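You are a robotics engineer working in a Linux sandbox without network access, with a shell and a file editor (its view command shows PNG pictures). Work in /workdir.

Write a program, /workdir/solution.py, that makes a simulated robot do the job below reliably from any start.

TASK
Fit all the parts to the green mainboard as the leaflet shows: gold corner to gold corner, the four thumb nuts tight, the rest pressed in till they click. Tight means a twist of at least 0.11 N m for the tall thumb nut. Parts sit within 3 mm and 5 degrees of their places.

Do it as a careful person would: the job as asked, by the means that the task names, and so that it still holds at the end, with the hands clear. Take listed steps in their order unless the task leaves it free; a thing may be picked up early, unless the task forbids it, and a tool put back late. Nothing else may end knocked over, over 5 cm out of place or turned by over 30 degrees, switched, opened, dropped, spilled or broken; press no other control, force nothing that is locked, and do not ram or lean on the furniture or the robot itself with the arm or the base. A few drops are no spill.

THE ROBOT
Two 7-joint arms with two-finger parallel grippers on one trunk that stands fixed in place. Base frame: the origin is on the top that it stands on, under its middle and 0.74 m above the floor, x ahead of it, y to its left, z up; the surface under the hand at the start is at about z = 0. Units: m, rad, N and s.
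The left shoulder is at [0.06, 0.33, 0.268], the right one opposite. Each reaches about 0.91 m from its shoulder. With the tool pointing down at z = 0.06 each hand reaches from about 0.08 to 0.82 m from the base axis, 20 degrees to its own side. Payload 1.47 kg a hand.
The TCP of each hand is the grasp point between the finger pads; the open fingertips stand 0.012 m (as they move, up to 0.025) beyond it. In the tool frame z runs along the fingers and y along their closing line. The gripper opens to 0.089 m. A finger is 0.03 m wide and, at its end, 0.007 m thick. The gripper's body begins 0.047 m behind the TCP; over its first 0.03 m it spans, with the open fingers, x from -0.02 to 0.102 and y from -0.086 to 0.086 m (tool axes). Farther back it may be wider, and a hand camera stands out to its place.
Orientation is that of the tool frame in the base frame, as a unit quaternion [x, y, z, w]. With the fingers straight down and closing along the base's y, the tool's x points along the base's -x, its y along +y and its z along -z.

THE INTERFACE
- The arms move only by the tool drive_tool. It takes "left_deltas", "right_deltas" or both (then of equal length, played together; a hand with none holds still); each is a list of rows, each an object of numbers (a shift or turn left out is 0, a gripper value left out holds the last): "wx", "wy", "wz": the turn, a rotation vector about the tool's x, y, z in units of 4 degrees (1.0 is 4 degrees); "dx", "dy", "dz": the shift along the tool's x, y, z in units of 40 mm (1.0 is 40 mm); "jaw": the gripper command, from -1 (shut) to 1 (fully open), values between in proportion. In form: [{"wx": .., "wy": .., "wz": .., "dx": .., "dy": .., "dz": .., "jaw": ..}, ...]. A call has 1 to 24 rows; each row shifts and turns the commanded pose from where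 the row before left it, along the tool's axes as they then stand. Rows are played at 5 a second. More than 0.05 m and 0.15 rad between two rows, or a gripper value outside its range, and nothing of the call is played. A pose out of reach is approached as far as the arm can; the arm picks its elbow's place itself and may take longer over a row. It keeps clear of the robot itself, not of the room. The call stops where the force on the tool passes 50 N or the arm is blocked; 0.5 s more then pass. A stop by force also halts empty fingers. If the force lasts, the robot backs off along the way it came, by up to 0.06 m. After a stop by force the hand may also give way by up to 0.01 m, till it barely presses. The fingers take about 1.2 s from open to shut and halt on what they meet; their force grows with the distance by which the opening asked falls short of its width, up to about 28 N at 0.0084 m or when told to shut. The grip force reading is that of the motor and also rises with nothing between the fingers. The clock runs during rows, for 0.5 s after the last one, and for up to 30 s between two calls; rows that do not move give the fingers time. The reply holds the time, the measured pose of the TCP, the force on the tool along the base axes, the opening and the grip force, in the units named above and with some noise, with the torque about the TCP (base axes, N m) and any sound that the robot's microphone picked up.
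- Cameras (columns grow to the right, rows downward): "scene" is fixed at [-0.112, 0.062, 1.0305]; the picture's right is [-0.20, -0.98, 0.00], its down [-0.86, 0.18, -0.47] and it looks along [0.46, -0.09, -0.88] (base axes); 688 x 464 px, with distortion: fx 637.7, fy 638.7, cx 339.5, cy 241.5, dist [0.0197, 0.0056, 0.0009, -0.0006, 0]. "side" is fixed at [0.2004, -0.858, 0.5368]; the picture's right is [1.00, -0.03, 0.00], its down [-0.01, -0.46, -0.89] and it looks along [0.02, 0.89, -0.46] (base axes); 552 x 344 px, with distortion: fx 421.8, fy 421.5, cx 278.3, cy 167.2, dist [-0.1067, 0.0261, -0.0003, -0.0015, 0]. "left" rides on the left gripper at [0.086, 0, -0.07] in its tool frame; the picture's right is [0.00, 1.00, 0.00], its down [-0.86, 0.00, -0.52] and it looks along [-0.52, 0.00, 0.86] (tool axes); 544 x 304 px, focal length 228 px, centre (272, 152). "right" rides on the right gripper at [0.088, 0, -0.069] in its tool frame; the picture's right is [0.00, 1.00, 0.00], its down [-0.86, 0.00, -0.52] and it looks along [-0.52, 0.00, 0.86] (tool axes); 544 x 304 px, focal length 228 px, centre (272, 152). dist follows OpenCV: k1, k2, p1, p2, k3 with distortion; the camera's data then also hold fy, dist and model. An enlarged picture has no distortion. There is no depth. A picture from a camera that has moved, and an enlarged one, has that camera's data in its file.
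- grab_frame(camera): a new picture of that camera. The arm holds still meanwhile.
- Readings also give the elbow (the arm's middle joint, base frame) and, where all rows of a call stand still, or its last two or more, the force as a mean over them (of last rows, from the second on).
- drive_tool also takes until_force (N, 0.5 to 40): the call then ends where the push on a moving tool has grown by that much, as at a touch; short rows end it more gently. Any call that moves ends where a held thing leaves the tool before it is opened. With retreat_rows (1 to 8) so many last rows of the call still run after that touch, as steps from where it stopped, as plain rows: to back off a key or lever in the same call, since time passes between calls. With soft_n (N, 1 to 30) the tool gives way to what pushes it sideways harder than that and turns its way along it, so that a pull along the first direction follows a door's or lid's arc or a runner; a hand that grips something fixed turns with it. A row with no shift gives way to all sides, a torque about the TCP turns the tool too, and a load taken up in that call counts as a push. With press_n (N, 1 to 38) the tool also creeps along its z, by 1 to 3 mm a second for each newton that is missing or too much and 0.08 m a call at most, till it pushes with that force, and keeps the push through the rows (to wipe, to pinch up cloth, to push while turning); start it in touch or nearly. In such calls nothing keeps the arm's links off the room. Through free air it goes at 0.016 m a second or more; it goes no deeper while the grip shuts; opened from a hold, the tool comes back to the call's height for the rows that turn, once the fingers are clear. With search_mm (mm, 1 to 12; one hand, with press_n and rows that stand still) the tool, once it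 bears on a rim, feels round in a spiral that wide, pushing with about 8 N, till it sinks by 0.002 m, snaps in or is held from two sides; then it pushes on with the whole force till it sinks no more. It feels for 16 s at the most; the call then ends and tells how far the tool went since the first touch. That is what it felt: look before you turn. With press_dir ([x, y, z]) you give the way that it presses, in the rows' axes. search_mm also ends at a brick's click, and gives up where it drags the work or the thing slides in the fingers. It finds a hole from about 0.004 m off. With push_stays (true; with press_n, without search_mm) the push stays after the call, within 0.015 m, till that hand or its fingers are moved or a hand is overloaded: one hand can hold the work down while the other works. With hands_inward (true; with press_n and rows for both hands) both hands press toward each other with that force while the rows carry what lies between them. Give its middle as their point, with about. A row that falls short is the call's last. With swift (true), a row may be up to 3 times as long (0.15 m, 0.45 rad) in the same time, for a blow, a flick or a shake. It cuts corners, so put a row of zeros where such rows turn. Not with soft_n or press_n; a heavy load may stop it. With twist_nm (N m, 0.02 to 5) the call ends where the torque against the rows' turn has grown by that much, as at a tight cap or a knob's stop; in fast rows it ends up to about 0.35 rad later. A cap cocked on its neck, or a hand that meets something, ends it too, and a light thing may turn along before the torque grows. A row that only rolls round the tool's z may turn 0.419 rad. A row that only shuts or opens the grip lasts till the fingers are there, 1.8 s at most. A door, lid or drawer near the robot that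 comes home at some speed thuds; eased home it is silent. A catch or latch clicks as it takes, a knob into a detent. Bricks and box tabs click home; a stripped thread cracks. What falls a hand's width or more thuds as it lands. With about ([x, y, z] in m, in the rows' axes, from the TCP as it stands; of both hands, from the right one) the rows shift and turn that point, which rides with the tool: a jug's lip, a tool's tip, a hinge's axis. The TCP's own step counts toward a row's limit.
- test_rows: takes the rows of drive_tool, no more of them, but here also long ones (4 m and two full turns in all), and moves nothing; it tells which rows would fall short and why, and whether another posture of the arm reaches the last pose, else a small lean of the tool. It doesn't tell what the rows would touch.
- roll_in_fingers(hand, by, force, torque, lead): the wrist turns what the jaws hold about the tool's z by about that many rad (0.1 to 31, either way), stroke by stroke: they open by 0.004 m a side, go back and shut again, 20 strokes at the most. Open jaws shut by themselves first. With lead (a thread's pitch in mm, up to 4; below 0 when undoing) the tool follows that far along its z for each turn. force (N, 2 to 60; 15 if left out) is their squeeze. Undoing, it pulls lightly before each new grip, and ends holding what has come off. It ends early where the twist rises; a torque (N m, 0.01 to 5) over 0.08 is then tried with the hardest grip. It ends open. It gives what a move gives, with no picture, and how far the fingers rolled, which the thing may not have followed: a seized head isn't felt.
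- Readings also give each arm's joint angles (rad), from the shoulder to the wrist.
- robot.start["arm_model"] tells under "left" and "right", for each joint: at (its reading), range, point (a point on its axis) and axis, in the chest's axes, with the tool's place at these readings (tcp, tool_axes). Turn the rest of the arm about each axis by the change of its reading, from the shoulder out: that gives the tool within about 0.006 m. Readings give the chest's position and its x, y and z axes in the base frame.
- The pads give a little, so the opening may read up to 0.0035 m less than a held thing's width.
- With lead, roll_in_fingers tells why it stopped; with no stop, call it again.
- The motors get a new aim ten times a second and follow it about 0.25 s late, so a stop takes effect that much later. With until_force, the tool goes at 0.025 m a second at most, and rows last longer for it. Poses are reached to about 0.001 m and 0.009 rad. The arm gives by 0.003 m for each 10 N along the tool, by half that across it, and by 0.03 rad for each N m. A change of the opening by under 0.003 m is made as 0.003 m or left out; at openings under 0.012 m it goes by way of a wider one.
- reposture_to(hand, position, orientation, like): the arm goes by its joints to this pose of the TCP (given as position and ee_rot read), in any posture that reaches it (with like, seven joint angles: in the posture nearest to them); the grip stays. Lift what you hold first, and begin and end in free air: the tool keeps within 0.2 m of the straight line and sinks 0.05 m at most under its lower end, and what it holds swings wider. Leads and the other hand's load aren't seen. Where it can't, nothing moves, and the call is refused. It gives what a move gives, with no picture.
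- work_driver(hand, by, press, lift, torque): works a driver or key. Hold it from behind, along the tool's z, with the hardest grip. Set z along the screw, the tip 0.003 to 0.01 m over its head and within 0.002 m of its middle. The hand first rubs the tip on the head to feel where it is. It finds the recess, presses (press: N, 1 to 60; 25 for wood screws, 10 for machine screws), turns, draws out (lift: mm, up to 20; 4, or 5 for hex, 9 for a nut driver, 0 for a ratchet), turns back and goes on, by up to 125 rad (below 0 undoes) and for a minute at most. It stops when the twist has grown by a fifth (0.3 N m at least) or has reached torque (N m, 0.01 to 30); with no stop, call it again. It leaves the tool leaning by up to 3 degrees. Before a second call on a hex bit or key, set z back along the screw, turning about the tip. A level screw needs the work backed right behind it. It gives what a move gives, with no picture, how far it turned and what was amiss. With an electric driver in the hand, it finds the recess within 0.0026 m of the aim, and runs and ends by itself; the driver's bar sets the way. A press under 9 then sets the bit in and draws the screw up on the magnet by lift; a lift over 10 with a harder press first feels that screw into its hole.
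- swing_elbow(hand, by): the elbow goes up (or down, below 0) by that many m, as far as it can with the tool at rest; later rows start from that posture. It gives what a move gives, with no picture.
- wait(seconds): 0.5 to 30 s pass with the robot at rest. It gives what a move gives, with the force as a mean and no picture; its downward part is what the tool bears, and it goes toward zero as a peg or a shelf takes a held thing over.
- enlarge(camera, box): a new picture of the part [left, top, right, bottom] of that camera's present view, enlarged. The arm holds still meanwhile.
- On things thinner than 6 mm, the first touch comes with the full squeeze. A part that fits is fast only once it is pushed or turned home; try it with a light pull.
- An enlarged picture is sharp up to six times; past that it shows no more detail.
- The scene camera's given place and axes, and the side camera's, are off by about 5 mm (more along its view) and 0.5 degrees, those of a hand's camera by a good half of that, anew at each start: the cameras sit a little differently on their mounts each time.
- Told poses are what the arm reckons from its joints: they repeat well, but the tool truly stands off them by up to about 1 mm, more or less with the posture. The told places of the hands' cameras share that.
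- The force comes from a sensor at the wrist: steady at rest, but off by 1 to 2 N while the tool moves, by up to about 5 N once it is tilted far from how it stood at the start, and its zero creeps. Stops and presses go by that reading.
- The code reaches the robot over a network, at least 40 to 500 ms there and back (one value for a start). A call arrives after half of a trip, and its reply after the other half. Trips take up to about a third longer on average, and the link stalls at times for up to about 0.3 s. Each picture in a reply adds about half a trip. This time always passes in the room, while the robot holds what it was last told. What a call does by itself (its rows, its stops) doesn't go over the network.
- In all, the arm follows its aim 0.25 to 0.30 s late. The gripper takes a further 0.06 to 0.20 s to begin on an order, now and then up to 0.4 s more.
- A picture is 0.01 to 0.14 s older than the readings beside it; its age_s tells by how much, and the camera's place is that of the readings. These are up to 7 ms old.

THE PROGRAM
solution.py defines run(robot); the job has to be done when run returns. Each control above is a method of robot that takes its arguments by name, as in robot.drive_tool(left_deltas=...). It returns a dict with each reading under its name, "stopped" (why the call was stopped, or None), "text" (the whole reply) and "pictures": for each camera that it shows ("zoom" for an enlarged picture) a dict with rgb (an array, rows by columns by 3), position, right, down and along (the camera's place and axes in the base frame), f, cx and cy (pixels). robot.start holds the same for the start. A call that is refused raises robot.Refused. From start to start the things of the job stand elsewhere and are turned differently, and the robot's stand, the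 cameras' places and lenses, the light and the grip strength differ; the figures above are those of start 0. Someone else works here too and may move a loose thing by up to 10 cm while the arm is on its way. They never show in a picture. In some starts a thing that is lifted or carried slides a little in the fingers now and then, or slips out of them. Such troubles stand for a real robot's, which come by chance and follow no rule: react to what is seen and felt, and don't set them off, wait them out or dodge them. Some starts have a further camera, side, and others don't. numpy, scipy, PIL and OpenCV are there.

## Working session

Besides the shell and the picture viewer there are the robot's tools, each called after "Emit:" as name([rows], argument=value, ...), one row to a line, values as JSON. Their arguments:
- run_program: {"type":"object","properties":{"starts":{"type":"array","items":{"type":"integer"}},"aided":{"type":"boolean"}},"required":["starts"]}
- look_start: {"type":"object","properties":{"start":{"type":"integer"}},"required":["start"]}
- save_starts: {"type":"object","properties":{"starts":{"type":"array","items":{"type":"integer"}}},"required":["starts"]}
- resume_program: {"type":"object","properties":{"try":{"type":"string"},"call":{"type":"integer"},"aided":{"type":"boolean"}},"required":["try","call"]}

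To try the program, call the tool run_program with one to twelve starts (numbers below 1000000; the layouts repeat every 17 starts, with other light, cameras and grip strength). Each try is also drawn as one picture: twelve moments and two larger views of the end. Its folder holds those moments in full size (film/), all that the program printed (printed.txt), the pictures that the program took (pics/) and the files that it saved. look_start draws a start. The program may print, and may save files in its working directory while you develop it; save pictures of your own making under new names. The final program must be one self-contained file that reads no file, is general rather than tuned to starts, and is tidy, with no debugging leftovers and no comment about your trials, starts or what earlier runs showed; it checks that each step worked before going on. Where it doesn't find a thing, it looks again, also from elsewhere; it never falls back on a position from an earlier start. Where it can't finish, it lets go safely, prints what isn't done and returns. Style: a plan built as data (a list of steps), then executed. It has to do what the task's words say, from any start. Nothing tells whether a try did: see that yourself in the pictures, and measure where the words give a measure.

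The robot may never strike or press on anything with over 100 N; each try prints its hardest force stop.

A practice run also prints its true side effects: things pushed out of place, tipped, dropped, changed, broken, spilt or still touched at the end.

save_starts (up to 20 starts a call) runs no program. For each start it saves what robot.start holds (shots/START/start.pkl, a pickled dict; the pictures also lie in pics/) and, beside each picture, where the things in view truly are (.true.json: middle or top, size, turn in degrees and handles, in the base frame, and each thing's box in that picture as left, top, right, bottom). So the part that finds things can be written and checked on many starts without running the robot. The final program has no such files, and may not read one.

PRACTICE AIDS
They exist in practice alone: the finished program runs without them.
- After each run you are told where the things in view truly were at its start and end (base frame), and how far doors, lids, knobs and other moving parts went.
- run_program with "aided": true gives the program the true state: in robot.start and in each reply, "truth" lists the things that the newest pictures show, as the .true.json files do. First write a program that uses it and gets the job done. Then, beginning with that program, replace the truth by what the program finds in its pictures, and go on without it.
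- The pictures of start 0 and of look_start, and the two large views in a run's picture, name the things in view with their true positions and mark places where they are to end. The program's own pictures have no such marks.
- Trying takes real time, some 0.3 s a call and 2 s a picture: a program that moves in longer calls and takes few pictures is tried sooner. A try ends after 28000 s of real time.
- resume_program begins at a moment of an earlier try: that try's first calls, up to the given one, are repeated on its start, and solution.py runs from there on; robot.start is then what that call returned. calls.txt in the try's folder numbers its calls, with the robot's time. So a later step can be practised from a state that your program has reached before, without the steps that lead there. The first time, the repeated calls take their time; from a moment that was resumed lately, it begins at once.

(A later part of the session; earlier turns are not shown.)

```bash
cd /workdir && cat src/62_survey.py src/64_finding.py
```

```text
# ---------------------------------------------------------------------------
# Finding the board, and squaring the cameras up with it
# ---------------------------------------------------------------------------

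def board_from_above(view):
    """The pose of the board in a picture of the whole bench, or None."""
    chart = Chart(view, (330, 0, PCB_TOP), 520, 3.0)
    _, T = chart.search(BOARD, [shift(330) @ turn(Z, a) for a in range(0, 360, 4)], detail=200)[0]
    T = fit(BOARD, T, [view], (10, 10, 0.01, 0.01, 0.01, 3), (4, 3, 2, 1.5), most=600)
    edges, colours, seen = judge(BOARD, T, [view])
    return T if edges > 0.4 and colours > 0.35 and seen > 0.8 else None


def leaflet_from_above(view, board):
    """The pose of the leaflet that stands behind the board, or None."""
    chart = Chart(view, apply(board, (0, 260, 120)), 330, 3.0).cover([(MAT, board)])
    stances = [board @ shift(0, 190) @ turn(Z, a) @ LEAFLET_LEAN for a in range(-20, 21, 2)]
    fits = []
    for _, T in chart.search(LEAFLET, stances, 2, detail=160)[:12]:
        foot = view.cast(T[:3, 3], 0)
        fits.append(fit(LEAFLET, pose(T[:3, :3], foot), [view], (10, 10, 0.1, 0.7, 0.1, 3),
                        (4, 3, 2, 1.5), pivot=pose(board[:3, :3], foot)))
    best = max(fits, key=lambda T: judge(LEAFLET, T, [view])[0])
    return best if judge(LEAFLET, best, [view])[0] > 0.5 else None


def looked_at(view, z):
    return view.cast(view.eye + view.T[:3, :3] @ np.r_[(view.size / 2 - view.c) / view.f, 1], z)


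def board_in(view, guess, near):
    """The pose of the board as one picture has it; near tells that the guess is close."""
    point = looked_at(view, PCB_TOP)
    if not near:
        guess = Chart(view, point, 130, 1.5).search(BOARD, [guess], detail=500)[0][1]
    return fit(BOARD, guess, [view], (4, 4, 6, 0.6, 0.6, 0.6),
               (3, 2, 1.2, 0.8, 0.5, 0.3)[2 * near:], pivot=pose(None, point), most=900)


def square_up(shots, board):
    """From each hand's pictures of the board: its camera's error, its bias, and the board's pose."""
    def unpack(x):
        return ([(step_pose(v[:6]), v[6:]) for v in x[:18].reshape(2, 9)],
                board @ step_pose([x[18], x[19], 0, 0, 0, x[20]]))

    def correction(x, k, view):
        error, bias = unpack(x)[0][k]
        return shift(*bias) @ view.T @ error @ inverse(view.T)

    def misses(x):
        rows = [x[:18] / np.tile([3, 3, 3, 0.008, 0.008, 0.008, 0.6, 0.6, 0.45], 2)]
        for (k, view), T, point in zip(views, seen, points):
            D = correction(x, k, view) @ T @ inverse(unpack(x)[1])
            rows.append(np.r_[(apply(D, point) - point) / 0.3, rotvec(D[:3, :3]) / 0.002])
        return np.concatenate(rows)

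    views = [(k, view) for k, own in enumerate(shots) for view in own]
    points = [looked_at(view, PCB_TOP) for _, view in views]
    x = np.zeros(21)
    for near in (False, True, True):
        seen = [board_in(view, inverse(correction(x, k, view)) @ unpack(x)[1], near) for k, view in views]
        x = least_squares(misses, x, loss="soft_l1", x_scale="jac").x
    say('CAL', np.sqrt((misses(x)[18:].reshape(-1,6)**2).mean(0))*[.3,.3,.3,.115,.115,.115], x[6:9], x[15:18], x[:3], x[9:12])  # DEV
    if np.median(np.abs(misses(x))) > 1.5:
        raise Setback("the hand cameras' pictures of the board do not agree")
    return unpack(x)


def get_bearings(bench):
    """Find the board and what stands round it, and square all the cameras up with the board."""
    for hand in bench.hands:
        hand.slide(shift(z=max(400 - hand.pose[2, 3], 0)) @ hand.aim, step=30, rest=0)
    bench.fixtures = [(TRUNK, np.eye(4)), (UNSEEN, np.eye(4))]
    for place in range(len(WAITING_PLACES)):
        for hand in bench.hands:
            hand.stand_by(first=place)
        above = photograph(bench, None)
        board = board_from_above(above)
        leaflet = None if board is None else leaflet_from_above(above, board)
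        if leaflet is not None:
            break
    if board is None:
        raise Setback("the mainboard is not to be seen")
    behind = (LEAFLET_ROOM, board) if leaflet is None else (LEAFLET, leaflet)
    bench.furnish(board, behind)
    bench.fixtures.append((PARTS_ROOM, board))
    shots = [[], []]
    for hand, views in zip(bench.hands, shots):
        for size, slant, x, y in ((250, 15, 0, 0), (130, 40, 30, -20), (130, 25, 0, 50),
                                  (130, 40, 30, -20), (130, 25, 0, 0)):
            views.append(look(hand, apply(board, [(x, y, 65)]), size, views, slant))
        hand.stand_by()
    errors, true_board = square_up(shots, board)
    for hand, (error, bias) in zip(bench.hands, errors):
        hand.camera_error, hand.bias = hand.camera_error @ error, hand.bias + bias
        hand.aim = shift(*bias) @ hand.aim
    closer = photograph(bench, None, apply(board, (0, 0, PCB_TOP)), 260)
    amend = true_board @ inverse(
        fit(BOARD, board, [above, closer], (5, 5, 10, 0.6, 0.6, 0.6), (2, 1.2, 0.8, 0.5), most=900))
    bench.camera_error = bench.camera_error @ inverse(above.T) @ amend @ above.T
    above.T = amend @ above.T
    leaflet = leaflet_from_above(above, true_board)
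    bench.furnish(true_board, behind if leaflet is None else (LEAFLET, leaflet))
# ---------------------------------------------------------------------------
# Finding the parts
# ---------------------------------------------------------------------------

NEAR_SPOTS = [(x, y) for x in (-300, -100, 100, 300) for y in (-120, 100)]
FAR_SPOTS = [(x, y) for x in (-500, -300, -100, 100, 300, 500) for y in (-300, -120, 100, 300)
             if (x, y) not in NEAR_SPOTS]
SURE, PLAUSIBLE = 0.38, 0.25


def best_sighting(bench, kind, charts):
    """The merit and the pose of the likeliest part of this kind on the charts."""
    shape, others = kind.shape, bench.things()
    places = [(score, T, chart.view) for chart in charts if chart.pitch == kind.pitch
              and (chart.layer(kind.colour) > 0).sum() * chart.pitch ** 2 > 0.04 * shape.radius ** 2
              for score, T in chart.search(shape, shift(*chart.centre[:2], 10) @ kind.stances(False), 3)]
    tried, best = [], (0.0, None)
    for _, T, view in sorted(places, key=lambda place: -place[0]):
        centre = apply(T, shape.centre)
        if len(tried) == 28:
            break
        if (sum(np.linalg.norm(centre - p) < 12 for p in tried) >= 4
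                or any(k is kind and np.linalg.norm((centre - p)[:2]) < 12 for k, p in bench.mirages)):
            continue
        tried.append(centre)
        T = shift(*view.cast(centre, centre[2] - 10 + bench.level(centre)) - centre) @ T
        T = fit(shape, T, [view], (3, 3, 1, 12, 12, 6), (2.5, 1.5, 1.0, 0.6), most=120)
        if not impossible(bench, kind, T, bench.parts):
            best = max(best, (merit(shape, T, [view], others), T), key=lambda item: item[0])
    return best


def clash(kind, T, part):
    """Whether a part of this kind at T would take the room of the known part."""
    points = apply(inverse(part.pose) @ T, kind.body.balls[:, :3])
    return (part.kind.body.distance(points) < 2).mean() > 0.3


def impossible(bench, kind, T, parts):
    """Whether a part of this kind at T would be in the bench, in a holder or in one of the parts."""
    middle = apply(inverse(bench.board) @ T, kind.body.centre)
    return (apply(T, kind.body.wire)[:, 2].min() < -5 or HOLDERS.distance(middle) < 1
            or any(clash(kind, T, part) for part in parts))


def scan(bench, views, least, on_board=False):
    """Add those of the missing parts that the pictures show at least so clearly."""
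    bare = (MAT, HOLDERS, BOARD, TRAY) if on_board else (MAT, HOLDERS)
    known = [thing for thing in bench.things() if thing[0] not in bare]
    kinds = [kind for kind in KINDS if bench.missing(kind) > 0]
    charts = [Chart(view, looked_at(view, 20), 170, pitch).cover(known)
              for pitch in {kind.pitch for kind in kinds} for view in views]
    for kind in kinds:
        if kind in (NARROW_SINK, NUT):
            charts = [chart.cover([(HOLDERS, bench.board)]) for chart in charts]
        while bench.missing(kind) > 0:
            score, T = best_sighting(bench, kind, charts)
            say('SIGHT', kind.name, f'{score:.2f}', '' if T is None else bf(T))  # DEV
            if score < least:
                break
            bench.parts.append(Part(kind, T))
            charts = [chart.cover([(kind.body, T)]) for chart in charts]


def survey(bench, spots=NEAR_SPOTS):
    """Look from above: forget the parts that have gone, and add those that are missing."""
    for hand in bench.hands:
        hand.stand_by()
    views = [photograph(bench, None, apply(bench.board, (*at, 10)), 300) for at in spots]
    for part in bench.loose():
        shape, others = part.kind.shape, bench.things([part])
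        view = max(views, key=lambda v: judge(shape, part.pose, [v], others)[2])
        T = fit(shape, part.pose, [view], (2, 2, 1, 3, 3, 3), others=others)
        if judge(shape, T, [view], others)[2] > 0.6 and merit(shape, T, [view], others) < PLAUSIBLE:
            bench.parts.remove(part)
    scan(bench, views, SURE)
    return views


def sweep(bench, spots, done, least=SURE, on_board=False):
    """Look over these spots with the hands' cameras, till done says that it is enough."""
    for at in spots:
        if done():
            break
        point = apply(bench.board, (*at, 20))
        hand = nearer_hand(bench, point)
        with suppress(Setback):
            hand.other.stand_by()
            scan(bench, [look(hand, point + 50 * np.array([X, Y, -X, -Y]), 200, slant=12)], least, on_board)


def nearer_hand(bench, point):
    return bench.hands[int(point[1] < 0)]


def search(bench, done):
    """Look for missing parts, ever wider and closer, till done says that it is enough."""
    traces, bench.traces = bench.traces, []
    sweep(bench, traces, done, on_board=True)
    if done():
        return
    views = survey(bench)

    def hidden_share(at):
        points = apply(bench.board, [(at[0] + x, at[1] + y, 10) for x in range(-90, 91, 30) for y in range(-60, 61, 30)])
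        return 1 - np.any([view.shows(points, [(TRUNK, np.eye(4))]) for view in views], 0).mean()

    spots = sorted(((x, y) for x in (300, 150, 0, -150, -300) for y in (-160, -20, 120)),
                   key=lambda at: -hidden_share(at))
    for stage in (lambda: sweep(bench, [at for at in spots if hidden_share(at) > 0.1], done),
                  lambda: scan(bench, views, SURE, True), lambda: scan(bench, views, PLAUSIBLE),
                  lambda: sweep(bench, spots, done, on_board=True), lambda: survey(bench, FAR_SPOTS),
                  lambda: sweep(bench, FAR_SPOTS, done), bench.mirages.clear):
        if not done():
            stage()


def meeting_point(views, points):
    """Where the two lines of sight through the points come closest, and by how much they miss."""
    a, b = (unit(point - view.eye) for view, point in zip(views, points))
    between, cosine = views[1].eye - views[0].eye, a @ b
    near = views[0].eye + a * (between @ (a - cosine * b)) / (1 - cosine ** 2)
    far = views[1].eye + b * (between @ (cosine * a - b)) / (1 - cosine ** 2)
    return (near + far) / 2, np.linalg.norm(near - far)


def guesses(bench, part, views):
    """Poses near the part's own that two pictures suggest, the best first."""
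    kind, centre = part.kind, part.centre
    charts = [Chart(view, centre, kind.shape.radius + 30, 0.85 * kind.pitch) for view in views[:2]]
    found = []
    for T in kind.stances(True):
        T = shift(*centre - apply(T, kind.shape.centre)) @ T
        for (first, A), (second, B) in itertools.product(*(
                chart.places(kind.shape, T, 1 + (kind in (NUT, MEMORY)), 60) for chart in charts)):
            point, miss = meeting_point(views[:2], [apply(P, kind.shape.centre) for P in (A, B)])
            score = first + second - 0.025 * miss - 0.004 * np.linalg.norm(point - centre)
            found.append((score, shift(*point - centre) @ T))
    return [T for _, T in sorted(found, key=lambda item: -item[0])]


def polish(shape, T, views, others, rng, spread=(2.2, 2.2, 2.2, 4, 4, 4), patience=14, pivot=None):
    """Jolt a fitted pose out of false rests, such as one fin further on; its merit and pose."""
    best, left = (merit(shape, T, views, others), T), patience
    pivot = T @ shift(*shape.centre) if pivot is None else pivot
    reaches = (2.5, 1.5, 0.8, 0.5)[max(spread[:3]) < 4:]
    while left:
        v = 1.5 * rng.normal(size=6) * spread * np.repeat([1, np.pi / 180], 3) * (rng.random(6) < 0.45)
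        T = fit(shape, pivot @ step_pose(v) @ inverse(pivot) @ best[1], views, spread, reaches, others, pivot, 120)
        back = apply(T, shape.wire[::9]) - apply(best[1], shape.wire[::9])
        score = merit(shape, T, views, others) if np.abs(back).max() > 0.5 else 0
        left = patience if score > best[0] + 0.01 else left - 1
        best = max(best, (score, T), key=lambda item: item[0])
    return best


def marked_way(kind, T, views, others):
    """Of the poses that look like T, the one that has the kind's coloured mark where it is seen."""
    if kind.guises == 1:
        return T
    mark = Shape(kind.solids[-1:])

    def agreement(P):
        points = [apply(P, mark.patches(apply(inverse(P), view.eye), 40)[0]) for view in views]
        seen = np.concatenate([view.looks(p, mark.colour[0])[view.shows(p, others)]
                               for view, p in zip(views, points)])
        return (seen.sum() + 1) / (len(seen) + 3)

    return max((T @ turn(Z, 360 * k / kind.guises) for k in range(kind.guises)), key=agreement)


def pinpoint(bench, part, views, settled=(), enough=1.0):
    """Set the part's pose as the pictures have it, and tell how well they bear it out.

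    It cannot be where a settled part is. A first fit that is good enough ends the search.
    A holder hides the beeper's plug, but keeps it square with the board.
    """
    kind, others = part.kind, bench.things([part])

    def rated(T):
        barred = impossible(bench, kind, T, settled)
        moved = length(apply(T, kind.shape.centre) - part.centre)
        return 0.0 if barred else merit(kind.shape, T, views, others) * min(1.0, 1.1 - moved / 100), T

    def tried(T):
        return rated(fit(kind.shape, T, views, (3, 3, 3, 10, 10, 10), (2.5, 2, 1.3, 0.8, 0.5), others, most=120))

    results = [tried(part.pose)]
    if results[0][0] < enough:
        starts = []
        for T in guesses(bench, part, views)[:150]:
            if len(starts) < 14 and not any(clash(kind, T, p) for p in settled) and all(
                    angle_between(T, S) > 14 or distance(T, S) > 8 for S in starts):
                starts.append(T)
        results = sorted(results + [tried(T) for T in starts], key=lambda result: -result[0])
    results += [rated(polish(kind.shape, results[0][1], views, others, bench.rng)[1])]
    score, T = max(results, key=lambda result: result[0])
    say('PIN', kind.name, np.array([r[0] for r in results[:6]]), f'-> {score:.2f}', bf(T))  # DEV
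    if score > kind.least:
        local = inverse(bench.board) @ T
        if kind is BEEPER and local[2, 2] > 0.9 and HOLDERS.distance(local[:3, 3]) < 2:
            T = T @ turn(Z, -np.degrees(np.arctan2(local[1, 0], local[0, 0])))
        part.pose = fit(kind.shape, marked_way(kind, T, views, others), views, (1, 1, 1, 4, 4, 4),
                        (0.6, 0.4, 0.35), others, most=400)
    return score


def examine(hand, part):
    """Take a close look at a loose part and at those next to it."""
    bench, views = hand.bench, []
    size = 2 * part.kind.shape.radius + 70
    for slant in (20, 35, 35):
        views.insert(0, look(hand, apply(part.pose, shuffled(part.kind.body.wire)[:30]), size, views, slant, [part]))
        score = len(views) > 1 and pinpoint(bench, part, views)
        if score > part.kind.least + 0.13:
            break
    if score <= part.kind.least:
        bench.lose(part, mirage=True)
        raise Setback(f"the {part.kind.name} is not where it was seen")
    settled = [part]
    for other in bench.loose():
        if other is not part and gap(other.kind.body, other.pose, [(part.kind.body, part.pose)], 35) < 35:
            if judge(other.kind.shape, other.pose, views, bench.things([other]))[2] > 0.4:
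                if pinpoint(bench, other, views, settled, enough=0.5) > other.kind.least:
                    settled.append(other)
    return views
```

```bash
cd /workdir && cat src/70_grasps.py
```

```text
# ---------------------------------------------------------------------------
# Choosing how to hold a part
# ---------------------------------------------------------------------------

MOST_LEAN = {"lay": 16, "press": 16, "click": 46, "screw": 46}
HAND_OVER_COST, MOVING_COST = 3.0, 8.5


@dataclass(eq=False)
class Approach:
    """Grasps that share one attitude R of the tool, in the part's frame.

    The part takes up the span between the jaws; if they come askew it may turn and give way
    down to the least width. For each grasp there is the TCP's place, the cost of its weakness,
    and how far off the part's upright axis the pads bear.
    """
    R: np.ndarray
    span: float
    least: float
    places: np.ndarray
    costs: np.ndarray
    levers: np.ndarray

    @property
    def askew(self):
        return self.span > self.least + 0.01

    @property
    def likeliest(self):
        return pose(self.R, self.places[self.costs.argmin()])

    def feelers(self, width, which):
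        """For each of these grasps, the points of the fingers that are likeliest to meet something."""
        return self.places[which, None] + finger_points(width) @ self.R.T


@dataclass
class Grasp:
    """G is the tool's pose in the part's frame.

    For each of the sites that it was chosen for, it has the arm's posture and the opening
    with which the jaws come or go.
    """
    cost: float
    hand: Hand
    approach: Approach
    G: np.ndarray
    sites: list
    joints: list
    openings: list

    @property
    def span(self):
        return self.approach.span


def lattice(*ticks):
    return np.stack(np.meshgrid(*ticks), -1).reshape(-1, len(ticks))


def lean(R):
    """The angle of the tool's z from straight down."""
    return np.degrees(np.arccos(np.clip(-R[2, 2], -1, 1)))


def opening_for(span, margin):
    return float(np.clip(span + 2 * margin, 13.0, FULL_OPENING))


@lru_cache(None)
def finger_points(width):
    w, t = width / 2, tip(width)
    return np.vstack([lattice(np.linspace(-PAD_HALF, PAD_HALF, 5), [-w - 7, -w, w, w + 7], [t]),
                      lattice([-PAD_HALF, PAD_HALF], [-w - 3.5, w + 3.5], t - np.array([8, 18, 30, 41])),
                      lattice([-8, 8], [-w - 13.5, w + 13.5], [t - 8])])


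def flat_approaches(kind, solid, axis, skew):
    """The approaches to one pair of faces of a solid, from all round, turned by the skew."""
    grip = Shape([solid])
    plane, half = np.delete(np.eye(3), axis, 0), np.delete(grip.half[0], axis)
    edge, across = (half < 1) | [grip.round[0], False], np.eye(3)[axis] * grip.half[0]
    face = lattice(*([0.0] if is_edge else np.linspace(-h, h, 21) for h, is_edge in zip(half, edge)))
    inside = np.where(edge, 99, half - np.abs(face)).min(1)
    steps = np.clip(half / 5, 1.0, 6.0)
    tips = lattice(*(s * np.arange(-((h + 17) // s), (h + 17) // s + 1) for h, s in zip(half, steps)))
    y = skew[:, axis]
    span, face = 2 * np.abs(y) @ grip.half[0], grip.mid[0] + face @ plane
    tips, t = grip.mid[0] + tips @ plane @ skew.T, tip(span)
    pads = lattice(np.linspace(-1, 1, 6) * (PAD_HALF + 1.5), [-span / 2 - 1, span / 2 + 1],
                   t + 1.5 - np.r_[0:30:2.5, 30:70:7])
    for angle in np.radians(np.arange(0, 360, 15)):
        z = skew @ (np.cos(angle) * plane[0] + np.sin(angle) * plane[1])
        R = np.stack([np.cross(y, z), y, z], 1)
        depth, aside = ((tips @ e)[:, None] - face @ e for e in (z, R[:, 0]))
        within = np.minimum(np.minimum(depth, 41 - depth) - abs(across @ z),
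                            PAD_HALF - np.abs(aside) - abs(across @ R[:, 0]))
        bite = 2 * np.minimum(within, inside).max(1)
        keep = np.flatnonzero((bite > 2.9) & (depth.max(1) < t + 40))
        keep = keep[kind.body.nearness((tips[keep] - t * z)[:, None] + pads @ R.T, 1.0).min(1) > 0.9]
        share = (within[keep] > 0) / (within[keep] > 0).sum(1, keepdims=True)
        middle = share @ face
        spread = np.sqrt(np.abs(share @ dot(face, face) - dot(middle, middle))) + 1
        costs = ((5.5 / bite[keep]) ** 2 + np.abs(dot(share, aside[keep])) / 40 + dot(share, depth[keep]) / 20
                 + kind.mass * length(middle - kind.body.centre) / spread)
        if len(keep):
            yield Approach(R, span, grip.extent[axis], tips[keep] - t * z, costs, length(middle[:, :2]))


@lru_cache(None)
def approaches(kind, askew=0):
    """All the ways to hold a part of this kind, with the jaws square or so many degrees askew."""
    found = []
    for rank, (solid, axis) in enumerate(kind.grips):
        spins = [rotation(Z, a) for a in range(0, 180 if solid[7] else 1, 15)]
        axes = [e for e in np.delete(np.eye(3), axis, 0) if not (solid[7] and e[2])]
        skews = [rotation(e, a) for e in axes for a in (-askew, askew)] if askew else [np.eye(3)]
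        flat = [a for skew in skews for a in flat_approaches(kind, solid, axis, skew)]
        for a, S in itertools.product(flat, spins):
            spun = replace(a, places=(a.places @ S.T).astype(np.float32), costs=a.costs + 0.15 * rank)
            found += [replace(spun, R=S @ a.R @ rotation(Z, flip)) for flip in (0, 180)]
    return found


def crowding(fixed, loose=3.0):
    """The cost of passing at these gaps by things that are fixed and by things that can yield."""
    cost = 0.25 * np.maximum(2.5 - fixed, 0) ** 2 + 0.2 * np.maximum(3 - loose, 0) ** 2
    return np.where((fixed > 0.2) & (loose > -4), cost + 3 * np.maximum(1 - fixed, 0), np.inf)


class Site:
    """A pose T of a part, and what it costs to have the fingers round the part there."""

    def __init__(self, bench, parts, T, margins, arms):
        self.parts, self.T, self.margins, self.arms, self.estimates = parts, T, margins, arms, {}
        self.fixed = bench.things(parts + bench.loose())
        self.loose = [(p.kind.body, p.pose) for p in bench.loose() if p not in parts]

    def reach(self, hand, G, opening):
        """The hand's posture for the grasp G and its cost, if it can come there."""
        T, partner = self.T @ G, hand.other.shoulder
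        found = hand.posture(T, tool=NO_TOOL, partner=partner)
        if found and hand.gate(T @ shift(z=-STANDOFF), found[0], -T[:3, 2], gripper(opening).balls, partner):
            return found[0], found[1] / 2
        return None, np.inf

    def arm(self, hand, approach):
        """About what the hand's posture costs for any of the approach's grasps."""
        key = (hand, *(self.T[:3, :3] @ approach.R + 0.00123).round(2).ravel())
        if key not in self.arms:
            self.arms[key] = self.reach(hand, approach.likeliest, opening_for(approach.span, self.margins[0]))[1]
        return self.arms[key]

    def rough(self, approach, which=slice(None)):
        """A quick estimate of the cost for each of these grasps of the approach."""
        if approach not in self.estimates:
            up = self.T[2, :3]
            low = self.T[2, 3] + approach.places @ up + (gripper(approach.span).wire @ (up @ approach.R)).min()
            self.estimates[approach] = costs = crowding(low)
            above = np.isfinite(costs)
            if above.any():
                points = apply(self.T, approach.feelers(opening_for(approach.span, self.margins[-1]), above))
                costs[above] += crowding(*(nearness(points, things, 3.0).min(1) for things in (self.fixed, self.loose)))
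        return self.estimates[approach][which]

    def cost(self, width, T):
        fixed = gap(gripper(width), T, self.fixed)
        return float(crowding(fixed, gap(gripper(width), T, self.loose) if fixed > 0 else 0))

    def exact(self, G, span):
        """The cost of the grasp G with the opening that suits it best, and that opening."""
        T, best = self.T @ G, (np.inf, 0.0)
        shut = self.cost(span, T)
        for rank, margin in enumerate(self.margins):
            opening, cost, tightness = opening_for(span, margin), shut, 0.4 * rank ** 2
            for back in (0, 15, 40):
                if cost + tightness < best[0]:
                    cost = max(cost, self.cost(opening, T @ shift(z=-back)))
            best = min(best, (cost + tightness, opening))
        return best


class Sharing:
    """What it costs to have the fingers round a part that the other hand holds too, by G."""

    def __init__(self, G, span):
        self.G, self.span = G, span

    def reach(self, hand, G, opening):
        return None, 0.0

    def arm(self, hand, approach):
        """The cost of the two grippers' bodies being close."""
        body = gripper(20).balls[:, 2] < -60
        own, other = (moved_balls(T, gripper(20))[body] for T in (approach.likeliest, self.G))
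        room = apart(own[:, :3], own[:, 3], other[:, :3], other[:, 3])
        return max(30 - room, 0) / 20 if room > 0 else np.inf

    def rough(self, approach, which):
        return crowding(np.minimum(*(
            nearness(approach.feelers(approach.span + own, which), [(fingers(self.span + 10 - own), self.G)], 4.0).min(1)
            for own in (0, 10))) - 1)

    def exact(self, G, span):
        least = 4.0
        for back, (A, a, B, b) in itertools.product((0, 20), ((G, span, self.G, self.span), (self.G, self.span, G, span))):
            if least > 1:
                least = gap(gripper(opening_for(a, 5)), A @ shift(z=-back), [(gripper(b), B)], least)
        return float(crowding(least - 1)), opening_for(span, 5)


def grasping(hand, approach, costs, sites):
    """The option of using one of the approach's grasps at all of these sites."""
    for site in sites:
        yield costs.min()
        costs = costs + site.arm(hand, approach)
        yield costs.min()
        which = np.flatnonzero(costs < costs.min() + 6)
        which = which[::1 + len(which) // 150] if isinstance(site, Sharing) else which
        before, costs = costs, np.full(len(costs), np.inf)
        costs[which] = before[which] + site.rough(approach, which)

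    def in_full(i):
        G, cost, openings = pose(approach.R, approach.places[i]), costs[i], []
        for site in sites:
            yield cost
            extra, opening = site.exact(G, approach.span)
            cost, openings = cost + extra, openings + [opening]
        yield cost
        joints, efforts = zip(*(site.reach(hand, G, opening) for site, opening in zip(sites, openings)))
        if sum(efforts) < np.inf:
            yield Grasp(cost, hand, approach, G, sites, joints, openings)

    yield from best_first(in_full(i) for i in np.argsort(costs)[:6])


def seats(bench, step):
    """The poses in which the part is in its place."""
    ways = step.kind.symmetry or 12
    return [bench.board @ shift(*step.seat) @ turn(Z, 360 * k / ways) for k in range(ways)]


def seat_sites(bench, parts, step):
    arms = {}
    return [Site(bench, parts, T, (4.5, 2.5), arms) for T in seats(bench, step)]


def seating_costs(approach, step, leeway=0):
    """What each of the approach's grasps costs for putting the part into its socket.

    Under a push, a part tips easily if the jaws close along its plug.
    """
    angle = lean(approach.R)
    tipping = 3 * abs(approach.R[:, 1] @ step.kind.blade) * (step.fastening == "click")
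    return approach.costs + approach.levers / 12 + tipping + (
        (angle / 30) ** 2 if angle < MOST_LEAN[step.fastening] + leeway else np.inf)


def upright_grasps(hand, step, sites):
    """For each depth, the best upright grasps with which the hand can seat the part, and their costs."""
    for a in approaches(step.kind):
        if lean(a.R) < 1:
            site = min(sites, key=lambda s: s.arm(hand, a))
            costs = seating_costs(a, step) + site.rough(a) + site.arm(hand, a)
            depths = a.places[:, 2].round(1)
            for depth in np.unique(depths[costs < costs.min() + 2])[::-2]:
                i = np.where(depths == depth, costs, np.inf).argmin()
                yield costs[i], Sharing(pose(a.R, a.places[i]), a.span)


def plan_pick(bench, parts, step, whim):
    """The best grasp for picking one of the parts up, so that one hand or the other can seat it.

    Failing that, it is a grasp with which to move the part to a better place.
    Whim is how far chance has a say, so that what has failed is not just done again.
    """
    sites = [Site(bench, [part], part.pose, (6.0, 3.5, 2.0), {}) for part in parts]
    sockets = seat_sites(bench, parts, step)
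    moving_cost = MOVING_COST + 3 * max(part.moves for part in parts)
    takers = lru_cache(None)(lambda hand: list(upright_grasps(hand.other, step, sockets)))

    def passing(hand, site, a, costs):
        yield costs.min()
        yield from best_first(grasping(hand, a, costs + cost, [site, sharing]) for cost, sharing in takers(hand)
                              if abs(a.R[:, 1] @ sharing.G[:3, 1]) % 0.999 < 0.01)

    def picking(site, a):
        base = 0.8 * (lean(site.T[:3, :3] @ a.R) / 45) ** 2 + whim * bench.rng.random()
        direct, indirect, moving = (base + costs for costs in (
            seating_costs(a, step), a.costs + HAND_OVER_COST, a.costs + moving_cost))
        cheapest = moving if a.askew else np.minimum(direct, indirect)
        yield cheapest.min()
        yield (cheapest + site.rough(a)).min()
        options = [grasping(hand, a, moving, [site]) for hand in bench.hands]
        for hand in bench.hands * (not a.askew):
            options += [grasping(hand, a, direct, [site, socket]) for socket in sockets]
            options += [passing(hand, site, a, indirect)]
        yield from best_first(options)

    def coming(askew):
        extra = askew / 20
        yield (moving_cost + extra) * (askew > 0)
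        yield from best_first(picking(site, replace(a, costs=a.costs + extra))
                              for site in sites for a in approaches(step.kind, askew)
                              if lean(site.T[:3, :3] @ a.R) < 76)

    return choose(map(coming, (0, 12, 24, 36)), moving_cost + 15)


def plan_seating(hand, step):
    """How the hand can seat its part as it holds it now, if it can."""
    G = inverse(hand.hold)
    held = Approach(G[:3, :3], hand.span, hand.span, G[None, :3, 3], np.zeros(1), np.zeros(1))
    return choose(grasping(hand, held, seating_costs(held, step, 8), [site])
                  for site in seat_sites(hand.bench, [hand.held], step))


def plan_taking(giver, step):
    """The best grasp with which the other hand can take the part over and seat it."""
    sharing, sites = Sharing(inverse(giver.hold), giver.span), seat_sites(giver.bench, [giver.held], step)
    return choose(grasping(giver.other, a, seating_costs(a, step), [sharing, site])
                  for a in approaches(step.kind) if lean(a.R) < MOST_LEAN[step.fastening] for site in sites)
```

```bash
cd /workdir && cat src/80_handling.py src/85_fitting.py src/90_run.py
```

```text
# ---------------------------------------------------------------------------
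# Picking parts up, handing them over and putting them down
# ---------------------------------------------------------------------------

def frame_size(kind):
    return max(85.0, 1.5 * kind.shape.radius + 30)


def clarity(part, T, views, others):
    """How well the pictures bear out what they show of the part, which the fingers may half hide."""
    edges, colours, seen = judge(part.kind.shape, T, views, others)
    return edges * np.sqrt(colours) * min(1.0, seen / 0.25)


def confirm(hand, part):
    """Take a last look at the part before reaching for it."""
    shape, others = part.kind.shape, hand.bench.things([part])
    view = photograph(hand.bench, hand, part.centre, frame_size(part.kind))
    T = fit(shape, part.pose, [view], (0.8, 0.8, 0.3, 1, 1, 1), (1.5, 1.0, 0.6, 0.4), others)
    change = apply(T, shape.centre) - part.centre
    say('CONFIRM', f'{clarity(part, T, [view], others):.2f}', np.array(judge(shape, T, [view], others)), change)  # DEV
    if judge(shape, T, [view], others)[2] > 0.25:
        if clarity(part, T, [view], others) < PLAUSIBLE or length(change) > 3:
            hand.bench.lose(part)
            raise Setback(f"the {part.kind.name} is no longer as it was seen")
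        part.pose = shift(*change[:2]) @ part.pose


def close_on(hand, part, grasp):
    """Slide the open fingers round the part and take it.

    If it is only to be moved, any firm hold will do.
    """
    T, least, casual = part.pose @ grasp.G, grasp.approach.least, len(grasp.sites) == 1
    if hand.advance(T):
        hand.set_opening(0)
        if (0.6 * least if casual else least - 3.5) < hand.width < grasp.span + 2.5 + 5 * casual:
            x, _, z = (inverse(hand.pose) @ T)[:3, 3]
            hand.held, hand.hold, hand.setbacks = part, shift(x, 0, z) @ inverse(grasp.G), 0
            hand.span = hand.width if casual else grasp.span
            return
        part.misses += hand.width < 2
    hand.let_go(grasp.openings[0])
    if part.misses > 1 and part is not hand.other.held:
        hand.bench.lose(part, mirage=True)
    raise Setback(f"the fingers did not get round the {part.kind.name}")


def pick_up(grasp):
    hand, site = grasp.hand, grasp.sites[0]
    part, hover = site.parts[0], site.T @ grasp.G @ shift(z=-STANDOFF)
    hand.set_opening(grasp.openings[0])
    hand.enter(hover, grasp.joints[0], -hover[:3, 2])
    hand.advance(hover)
    confirm(hand, part)
    close_on(hand, part, grasp)
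    hand.slide(shift(z=14) @ hand.aim, step=3.0, rest=0)
    open_above = all(gap(shape, shift(z=z) @ T, site.fixed) > 0.5 for z in (15, 35, 55)
                     for shape, T in ((gripper(grasp.span), hand.pose), (part.kind.body, part.pose)))
    hand.withdraw(30, Z if open_above else None)


def inspect(hand, views, thorough):
    """Tell from the pictures how the hand holds its part."""
    part, others = hand.held, hand.bench.things([hand.held])
    shape, pivot = part.kind.shape, hand.pose @ shift(z=tip(hand.span) - 6)
    play = (2.2, 0.8, 2.2, 2, 6, 3)
    T = fit(shape, part.pose, views, play, (2.0, 1.3, 0.8, 0.5), others, pivot)
    first = clarity(part, T, views, others)  # DEV
    if thorough and part.kind is BEEPER:
        spun = [fit(shape, T @ turn(Z, a), views, play, others=others, pivot=pivot) for a in range(30, 180, 30)]
        T = max([T] + spun, key=lambda P: clarity(part, P, views, others) + 0.04 * (P is T))
    if thorough or clarity(part, T, views, others) < SURE:
        T = polish(shape, T, views, others, hand.bench.rng, play, pivot=pivot)[1]
    if clarity(part, T, views, others) < SURE:
        T = polish(shape, T, views, others, hand.bench.rng, (6, 0.8, 6, 2, 18, 8), 40, pivot)[1]
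    T = fit(shape, T, views, play, (0.6, 0.4, 0.35), others, pivot, 400)
    say('INSPECT', f'{first:.2f} {clarity(part, T, views, others):.2f}', [np.array(judge(shape, T, [v], others)) for v in views], 'moved', apply(inverse(pivot) @ T @ inverse(part.pose), pivot[:3, 3]), np.degrees(pivot[:3, :3].T @ rotvec(T[:3, :3] @ part.pose[:3, :3].T)), bf(T), NN[0])  # DEV
    if clarity(part, T, views, others) < PLAUSIBLE:
        raise Setback(f"the {part.kind.name} cannot be made out in the fingers")
    part.pose, hand.hold = T, inverse(hand.pose) @ T


def both_views(bench, part):
    return [photograph(bench, hand, part.centre, frame_size(part.kind)) for hand in bench.hands]


def meeting(giver, grasp):
    """Where to hold the part for the other hand's grasp: its pose M, and both arms' postures."""
    bench, taker, own = giver.bench, giver.other, inverse(giver.hold)
    across = unit(own[:3, 2] - grasp.G[:3, 2]) * (1 if giver.side == "left" else -1)
    level = Rotation.align_vectors([-Y], [across])[0].as_matrix()
    tool = gripper(grasp.openings[0]).balls

    def meeting_at(x, y, z, yaw, roll):
        R = rotation(Z, yaw) @ rotation(Y, roll) @ level
        M = pose(R, (x, y, z)) @ shift(*-giver.held.kind.body.centre)
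        over_board = TRAY.distance(apply(inverse(bench.board), (x, y, 20))) < 30
        cost = (sum((lean(M @ G) / 70) ** 2 for G in (own, grasp.G)) + abs(yaw) / 150 + abs(y) / 500
                + z / 300 + 0.8 * over_board + 0.3 * bench.rng.random())
        yield cost
        first = giver.posture(M @ own, partner=taker.shoulder, room=CLEARANCE)
        yield cost + first[1] / 2 if first else np.inf
        T, partner = M @ grasp.G, giver.balls(first[0])
        second = taker.posture(T, None, tool, giver.balls(first[0], NO_TOOL), CLEARANCE)
        gate = second and taker.gate(T @ shift(z=-STANDOFF), second[0], -T[:3, 2], tool, partner)
        cost += (first[1] + second[1]) / 2 if gate else np.inf
        for effort, extra in ((0, 0.0), (30, 0.5)):
            yield cost + extra
            if giver.route(first[0], effort, taker.shoulder) and taker.route(gate[1], effort, partner):
                yield SimpleNamespace(cost=cost + extra, M=M, giver=first[0], taker=second[0])

    best = choose(itertools.starmap(meeting_at, itertools.product(
        (260, 360), (-220, -110, 0, 110, 220), (150, 230), (-30, 0, 30), range(0, 360, 30))), 7.0)
    if best is None:
        raise Setback("the hands cannot meet")
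    say('MEET', f'{best.cost:.1f}', bf(best.M))  # DEV
    return best


def hand_over(giver, step, grasp):
    """Pass the part to the other hand."""
    bench, taker, part = giver.bench, giver.other, giver.held
    taker.stand_by()
    taker.set_opening(grasp.openings[0])
    place = meeting(giver, grasp)
    giver.enter(place.M @ inverse(giver.hold), place.giver, Z)
    hover = part.pose @ grasp.G @ shift(z=-STANDOFF)
    taker.enter(hover, place.taker, -hover[:3, 2])
    inspect(giver, both_views(bench, part), True)
    grasp = choose([grasping(taker, grasp.approach, seating_costs(grasp.approach, step),
                             [Sharing(inverse(giver.hold), giver.span), grasp.sites[1]])])
    if grasp is None:
        raise Setback(f"the {part.kind.name} has shifted in the fingers")
    taker.adjust(part.pose @ grasp.G @ shift(z=-35))
    inspect(giver, both_views(bench, part), False)
    close_on(taker, part, grasp)
    giver.let_go(opening_for(giver.span, 5))
    giver.stand_by()


def put_down(hand):
    """Lay the part down on a free and level patch of the bench, if possible within both hands' reach."""
    bench, part = hand.bench, hand.held
    body, things = part.kind.body, bench.things([part])
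    upright = hand.pose if lean(hand.pose) < 55 else turn(X, 180)
    disc = lattice(*[np.linspace(-1, 1, 9)] * 2) * (body.radius + 40)

    def laying(spot, level, yaw, cost):
        yield cost
        T = pose(rotation(Z, yaw) @ upright[:3, :3])
        points = np.vstack([apply(T @ hand.hold, body.wire), apply(T, fingers(hand.span).wire)])
        T[:3, 3] = spot - np.r_[apply(T @ hand.hold, body.centre)[:2], points[:, 2].min() - level - 1]
        above = shift(z=5) @ T
        room = min(gap(body, above @ hand.hold, things, 5.0), gap(gripper(hand.span + 16), above, things, 5.0))
        yield cost + 5 - room if room > 2 else np.inf
        found = hand.posture(shift(z=30) @ T, partner=hand.other.shoulder)
        cost += 5 - room + found[1] if found else np.inf
        yield cost
        second = hand.other.posture(shift(z=30) @ T @ turn(Z, 90), None, NO_TOOL, hand.shoulder)
        yield SimpleNamespace(cost=cost + (second[1] if second else 2), T=T, joints=found[0])

    options = []
    for spot in apply(bench.board, lattice(np.arange(-280, 456, 35), np.arange(-230, 111, 34), [0])):
        level, points = bench.level(spot), spot + np.c_[disc, 0 * disc[:, 0]]
        if spot[0] > 150 and level < 20:
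            blocked = nearness(points + (level + 6) * Z, things, 5.0) < 5
            edge = MAT.distance(apply(inverse(bench.board), points + 5 * Z)) * (level > 0) > 0
            weight = 1 / (length(disc) + 15) ** 2
            cost = (10 * weight @ (blocked | edge) / weight.sum() + abs(spot[1]) / 400
                    + part.moves * bench.rng.random())
            options += [laying(spot, level, yaw, cost + abs(yaw) / 400) for yaw in range(-135, 181, 45)]
    best = choose(options)
    if best is None:
        raise Setback(f"no place to put the {part.kind.name} down")
    say('LAY', f'{best.cost:.1f}', bf(best.T))  # DEV
    hand.enter(shift(z=30) @ best.T, best.joints, Z)
    hand.advance(shift(z=12) @ best.T)
    hand.advance(shift(z=-8) @ best.T, step=2.0, until_force=3.0)
    part.moves += 1
    hand.let_go(opening_for(hand.span, 8))


def fetch(bench, step, whim):
    """Find a part for the step and pick it up."""
    if bench.traces or not bench.loose(step.kind):
        search(bench, lambda: bench.missing(step.kind) == 0)
    parts = bench.loose(step.kind)
    if not parts:
        raise Setback(f"the {step.kind.name} is not to be found")
    grasp = len(parts) > 1 and plan_pick(bench, parts, step, whim)
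    part = grasp.sites[0].parts[0] if grasp else parts[bench.rng.integers(len(parts))]
    hand = grasp.hand if grasp else nearer_hand(bench, part.centre)
    hand.other.stand_by()
    examine(hand, part)
    if in_socket(bench, part, step):
        part.step = step
        return
    grasp = plan_pick(bench, [part], step, whim)
    if grasp is None:
        raise Setback(f"the fingers cannot get at the {part.kind.name}")
    say('PICK', grasp.hand.side, f'c{grasp.cost:.1f}', [type(s).__name__ for s in grasp.sites], f'tilt {lean(part.pose @ grasp.G):.0f}/{lean(grasp.G):.0f}', grasp.span, grasp.openings, apply(grasp.G, [0, 0, tip(grasp.span)]))  # DEV
    pick_up(grasp)
    if grasp.approach.askew:
        put_down(grasp.hand)
        raise Setback(f"the {part.kind.name} had to be moved to a place with more room")
# ---------------------------------------------------------------------------
# Putting parts into their sockets, and fastening them
# ---------------------------------------------------------------------------

TIGHT = 0.18
THREAD_PITCH = 0.8


def socket_depth(step):
    return step.kind.mouth - step.seat[2]


def misfit(bench, part, step):
    """How far the part is from its place: sideways, upward, and in degrees."""
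    seat = min(seats(bench, step), key=lambda T: angle_between(T, part.pose))
    offset = part.pose[:3, 3] - seat[:3, 3]
    angle = angle_between(seat, part.pose) if step.kind.symmetry else lean(-part.pose)
    return length(offset[:2]), offset[2], angle


def in_socket(bench, part, step):
    aside, high, angle = misfit(bench, part, step)
    return aside < 3 and -3 < high < max(socket_depth(step) - 1.5, 3.0) and angle < 12


def board_views(bench, part):
    """Both hands' pictures of the part, squared up with the board round it."""
    views, pivot = both_views(bench, part), shift(*part.pose[:2, 3], PCB_TOP)
    for view in views:
        T = fit(BOARD, bench.board, [view], (0.8, 0.8, 0.6, 0.15, 0.15, 0.15), (1.5, 1.0, 0.6, 0.4),
                [(p.kind.body, p.pose) for p in bench.parts], pivot, 2000)
        say('ANCHOR', apply(bench.board @ inverse(T), pivot[:3, 3]) - pivot[:3, 3], f'{angle_between(T, bench.board):.2f}')  # DEV
        view.T = bench.board @ inverse(T) @ view.T
    return views


def watch(hand, part, seat, joints):
    """Have the other hand's camera watch the part from the side as it goes down to the seat."""
    body = part.kind.body
    points = shuffled(body.wire[body.wire[:, 2] < body.low[2] + 16])[:20]
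    target = np.vstack([apply(part.pose, points), apply(shift(z=8) @ seat, points)])
    find_view(hand.other, target, frame_size(part.kind), [hand.pose @ LENS], 55, [part], 260.0,
              hand.balls_at(hand.joints, joints))


def push(hand, forces, floor):
    """Push down ever harder, to the floor at most, till there is a click; tell whether there was.

    A loaded arm gives way outward from its base, so the push leans toward the base.
    """
    clicks = hand.bench.clicks
    inward = unit((SHOULDER[hand.side] - hand.pose[:3, 3]) * [1, 1, 0])
    for force in forces:
        if hand.bench.clicks == clicks:
            way = 0.25 * force * inward - (max(hand.pose[2, 3] - floor, 0) + 0.7 * force + 3) * Z
            hand.slide(shift(*way) @ hand.aim, step=0.8, until_force=force)
            if distance(hand.aim, hand.pose) > 2:
                hand.slide(hand.pose, step=4.0)
    return hand.bench.clicks > clicks


def line_up(hand, point):
    """Nudge the hand sideways till its part is right over the point."""
    for _ in range(4):
        miss = (point - hand.held.pose[:3, 3])[:2]
        if length(miss) > 0.35:
            hand.advance(shift(*0.7 * miss) @ hand.aim, step=1.0)


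def insert(grasp, step):
    """Bring the held part into its socket, push it home if it is to click, and let go."""
    hand, site, depth = grasp.hand, grasp.sites[0], socket_depth(step)
    bench, part, seat = hand.bench, hand.held, site.T

    def over(height):
        return shift(z=height) @ seat @ inverse(hand.hold)

    hand.enter(over(depth + 15), grasp.joints[0], Z)
    watch(hand, part, seat, grasp.joints[0])
    inspect(hand, both_views(bench, part), True)
    opening = site.exact(inverse(hand.hold), hand.span)[1] or opening_for(hand.span, 2.5)
    hand.adjust(over(part.pose[2, 3] - seat[2, 3]))
    clicks = bench.clicks
    for attempt in range(5):
        hand.adjust(over(depth + 4))
        inspect(hand, board_views(bench, part), attempt > 0)
        hand.adjust(over(depth + 2), step=1.0)
        line_up(hand, seat[:3, 3] + bench.rng.normal(0, 0.2 * attempt, 3))
        hand.advance(shift(z=-depth - 8) @ hand.aim, step=0.8, until_force=6.0)
        say('DOWN', np.array(misfit(bench, part, step)), bf(part.pose), depth)  # DEV
        if step.fastening == "click":
            forces = (15, 22, 29)[:2 + (attempt > 1)] * int(misfit(bench, part, step)[0] < 2)
            part.fast = bench.clicks > clicks or push(hand, forces, over(0)[2, 3])
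            say('PUSHED', part.fast, np.array(misfit(bench, part, step)))  # DEV
            if part.fast:
                break
            inspect(hand, board_views(bench, part), True)
        if misfit(bench, part, step)[1] < max(depth - 2.2, 2.8):
            break
        hand.slide(shift(z=depth + 4 - misfit(bench, part, step)[1]) @ hand.aim, step=2.0)
    else:
        hand.withdraw(20, Z)
        raise Setback(f"the {part.kind.name} does not go in")
    part.step = step
    hand.let_go(opening)


def deliver(bench, step):
    """Take the part that a hand holds to its socket, by way of the other hand if need be."""
    for _ in range(2):
        hand = next(h for h in bench.hands if h.held)
        grasp = plan_seating(hand, step)
        if grasp:
            return insert(grasp, step)
        grasp = plan_taking(hand, step)
        if grasp is None:
            break
        say('TAKE', f'c{grasp.cost:.1f} tilt {lean(grasp.G):.0f}', grasp.span, apply(grasp.G, [0, 0, tip(grasp.span)]))  # DEV
        hand_over(hand, step, grasp)
    put_down(next(h for h in bench.hands if h.held))
    raise Setback(f"the {step.kind.name} has been put down, to be taken anew")


def come_over(bench, part, span, depth):
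    """Bring a hand over the seated part, upright; the hand, and its pose with the tips so deep."""
    body, seat = part.kind.body, seats(bench, part.step)[0]
    top = max(s[5] for s in body.solids if s[0] < 0 < s[1] and s[2] < 0 < s[3])
    seat = min(seats(bench, part.step), key=lambda T: angle_between(T, part.pose)) if part.kind.symmetry else seat
    site = Site(bench, [part], shift(z=misfit(bench, part, part.step)[1]) @ seat, (5.0,), {})
    long_way = np.eye(3)[body.extent[:2].argmax()]
    options = []
    for yaw, hand in itertools.product(range(0, 360, 30), bench.hands):
        R = rotation(Z, yaw) @ rotation(X, 180)
        a = Approach(R, span, span, np.array([[0, 0, top - depth + tip(span)]]), np.zeros(1), np.zeros(1))
        options.append(grasping(hand, a, a.costs + (span == 0) * (1 - abs(R[:, 1] @ long_way)), [site]))
    grasp = choose(options)
    if grasp is None:
        raise Setback(f"no hand can get at the seated {part.kind.name}")
    hand, T = grasp.hand, site.T @ grasp.G
    hand.set_opening(span and grasp.openings[0])
    hand.enter(shift(z=depth + 15) @ T, grasp.joints[0], Z)
    return hand, T


def press_home(bench, part):
    """Press on the part with the shut fingers till it clicks."""
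    hand, T = come_over(bench, part, 0.0, 0.0)
    clicks = bench.clicks
    hand.advance(shift(z=4) @ T)
    hand.advance(shift(z=-8) @ T, step=0.8, until_force=5.0)
    clicked = bench.clicks > clicks or push(hand, (15, 24, 34), T[2, 3] - max(misfit(bench, part, part.step)[1], 0))
    say('PRESSED', clicked, (inverse(T) @ hand.pose)[:3, 3])  # DEV
    hand.withdraw(STANDOFF, Z)
    return hand, clicked


def screw_down(bench, part):
    """Turn the nut till it is tight."""
    hand, T = come_over(bench, part, 20.0, 11.0)
    stops = []
    for _ in range(6 * hand.advance(T)):
        reply = bench.call("roll_in_fingers", hand=hand.side, by=25.0, torque=TIGHT, lead=THREAD_PITCH)
        hand.settle(reply, hand.pose)
        stops.append("torque asked" in (reply["stopped"] or ""))
        if stops[-2:] == [True, True] or reply["stopped"] and not stops[-1]:
            break
    hand.withdraw(STANDOFF, Z)
    return hand, stops[-2:] == [True, True]


def check(bench, part):
    """See that the part is still in its socket; tell how far it stands above its place."""
    shape, others, views = part.kind.shape, bench.things([part]), board_views(bench, part)
    seat = min(seats(bench, part.step), key=lambda T: angle_between(T, part.pose))
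    fits = [fit(shape, T, views, (1, 1, 1.5, 2, 2, 2), (1.5, 1.0, 0.6, 0.4), others) for T in (seat, part.pose)]
    part.pose = max(fits, key=lambda T: clarity(part, T, views, others))
    if clarity(part, part.pose, views, others) < SURE:
        part.pose = polish(shape, part.pose, views, others, bench.rng)[1]
    aside, high, angle = misfit(bench, part, part.step)
    say('CHECK', part.kind.name, f'{clarity(part, part.pose, views, others):.2f}', bf(part.pose), np.array([aside, high, angle]), part.fast, NN[0])  # DEV
    if clarity(part, part.pose, views, others) < PLAUSIBLE or not in_socket(bench, part, part.step):
        part.step, part.fast = None, False
        raise Setback(f"the {part.kind.name} does not sit in its place")
    return high if aside < 2.2 and angle < 4 else np.inf


def fasten(bench, part):
    """Make sure that the part is in its place, and fast.

    A part that does not click under the full push, and is right down, has clicked before.
    """
    fastening = part.step.fastening
    for attempt in range(4):
        high = check(bench, part)
        if high < 1.5 and (part.fast or fastening == "lay") or high < 0.8 and attempt and fastening != "screw":
            part.fast = True
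            return
        if attempt < 3:
            hand, fast = (screw_down if fastening == "screw" else press_home)(bench, part)
            part.fast |= fast
            watch(hand, part, part.pose, hand.joints)
    raise Setback(f"the {part.kind.name} does not go home")
# ---------------------------------------------------------------------------
# Carrying the plan out
# ---------------------------------------------------------------------------

ATTEMPTS = 8


def get_clear(bench, wholly):
    """After a setback, take the hands back into free air, or wholly out of the way."""
    for hand in bench.hands:
        hand.setbacks += 1
        with suppress(Setback):
            if hand.clearance(hand.joints[None])[0] < 0:
                hand.withdraw(20, Z if hand.held and not hand.other.held else None)
    for hand in bench.hands * wholly:
        with suppress(Setback):
            if not hand.held:
                hand.stand_by()


def fit_part(bench, step, attempt):
    """Take the step up from wherever it stands, and bring it to its end."""
    holder = next((hand for hand in bench.hands if hand.held), None)
    if holder and (holder.setbacks > 2 or holder.held.kind is not step.kind):
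        put_down(holder)
    if not any(hand.held for hand in bench.hands) and not any(p.step is step for p in bench.parts):
        fetch(bench, step, 0.5 * attempt)
    if any(hand.held for hand in bench.hands):
        deliver(bench, step)
    fasten(bench, next(p for p in bench.parts if p.step is step))


def persevere(bench, action):
    """Do the action, again after each setback; tell whether it was done."""
    for attempt in range(ATTEMPTS):
        try:
            action(attempt)
            return True
        except Setback as setback:
            print(f"setback: {setback}")
            say('SETBACK', setback, NN[0])  # DEV
            get_clear(bench, attempt > 0)
    return False


def carry_out(bench, steps):
    """Do the steps, picture by picture; what fails is tried again after its picture's other steps.

    Return the steps that are not done.
    """
    remaining = list(steps)
    for picture in sorted({step.picture for step in steps}):
        for _ in range(2):
            for step in [step for step in remaining if step.picture == picture]:
                mark(bench, PLAN.index(step))  # DEV
                if persevere(bench, partial(fit_part, bench, step)):
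                    remaining.remove(step)
        if any(step.picture == picture for step in remaining):
            if GO_ON: continue  # DEV
            break
    return remaining


def run(robot):
    bench, remaining = Bench(robot), PLAN
    BB[0] = bench  # DEV
    if persevere(bench, lambda attempt: get_bearings(bench)):
        persevere(bench, lambda attempt: search(bench, lambda: len(bench.parts) == len(PLAN)))
        remaining = carry_out(bench, PLAN)
    for hand in bench.hands:
        persevere(bench, lambda attempt: hand.held and put_down(hand))
    for hand in bench.hands:
        persevere(bench, lambda attempt: hand.stand_by())
    print("not done: " + ", ".join(step.kind.name for step in remaining) if remaining else "all parts are fitted")
```

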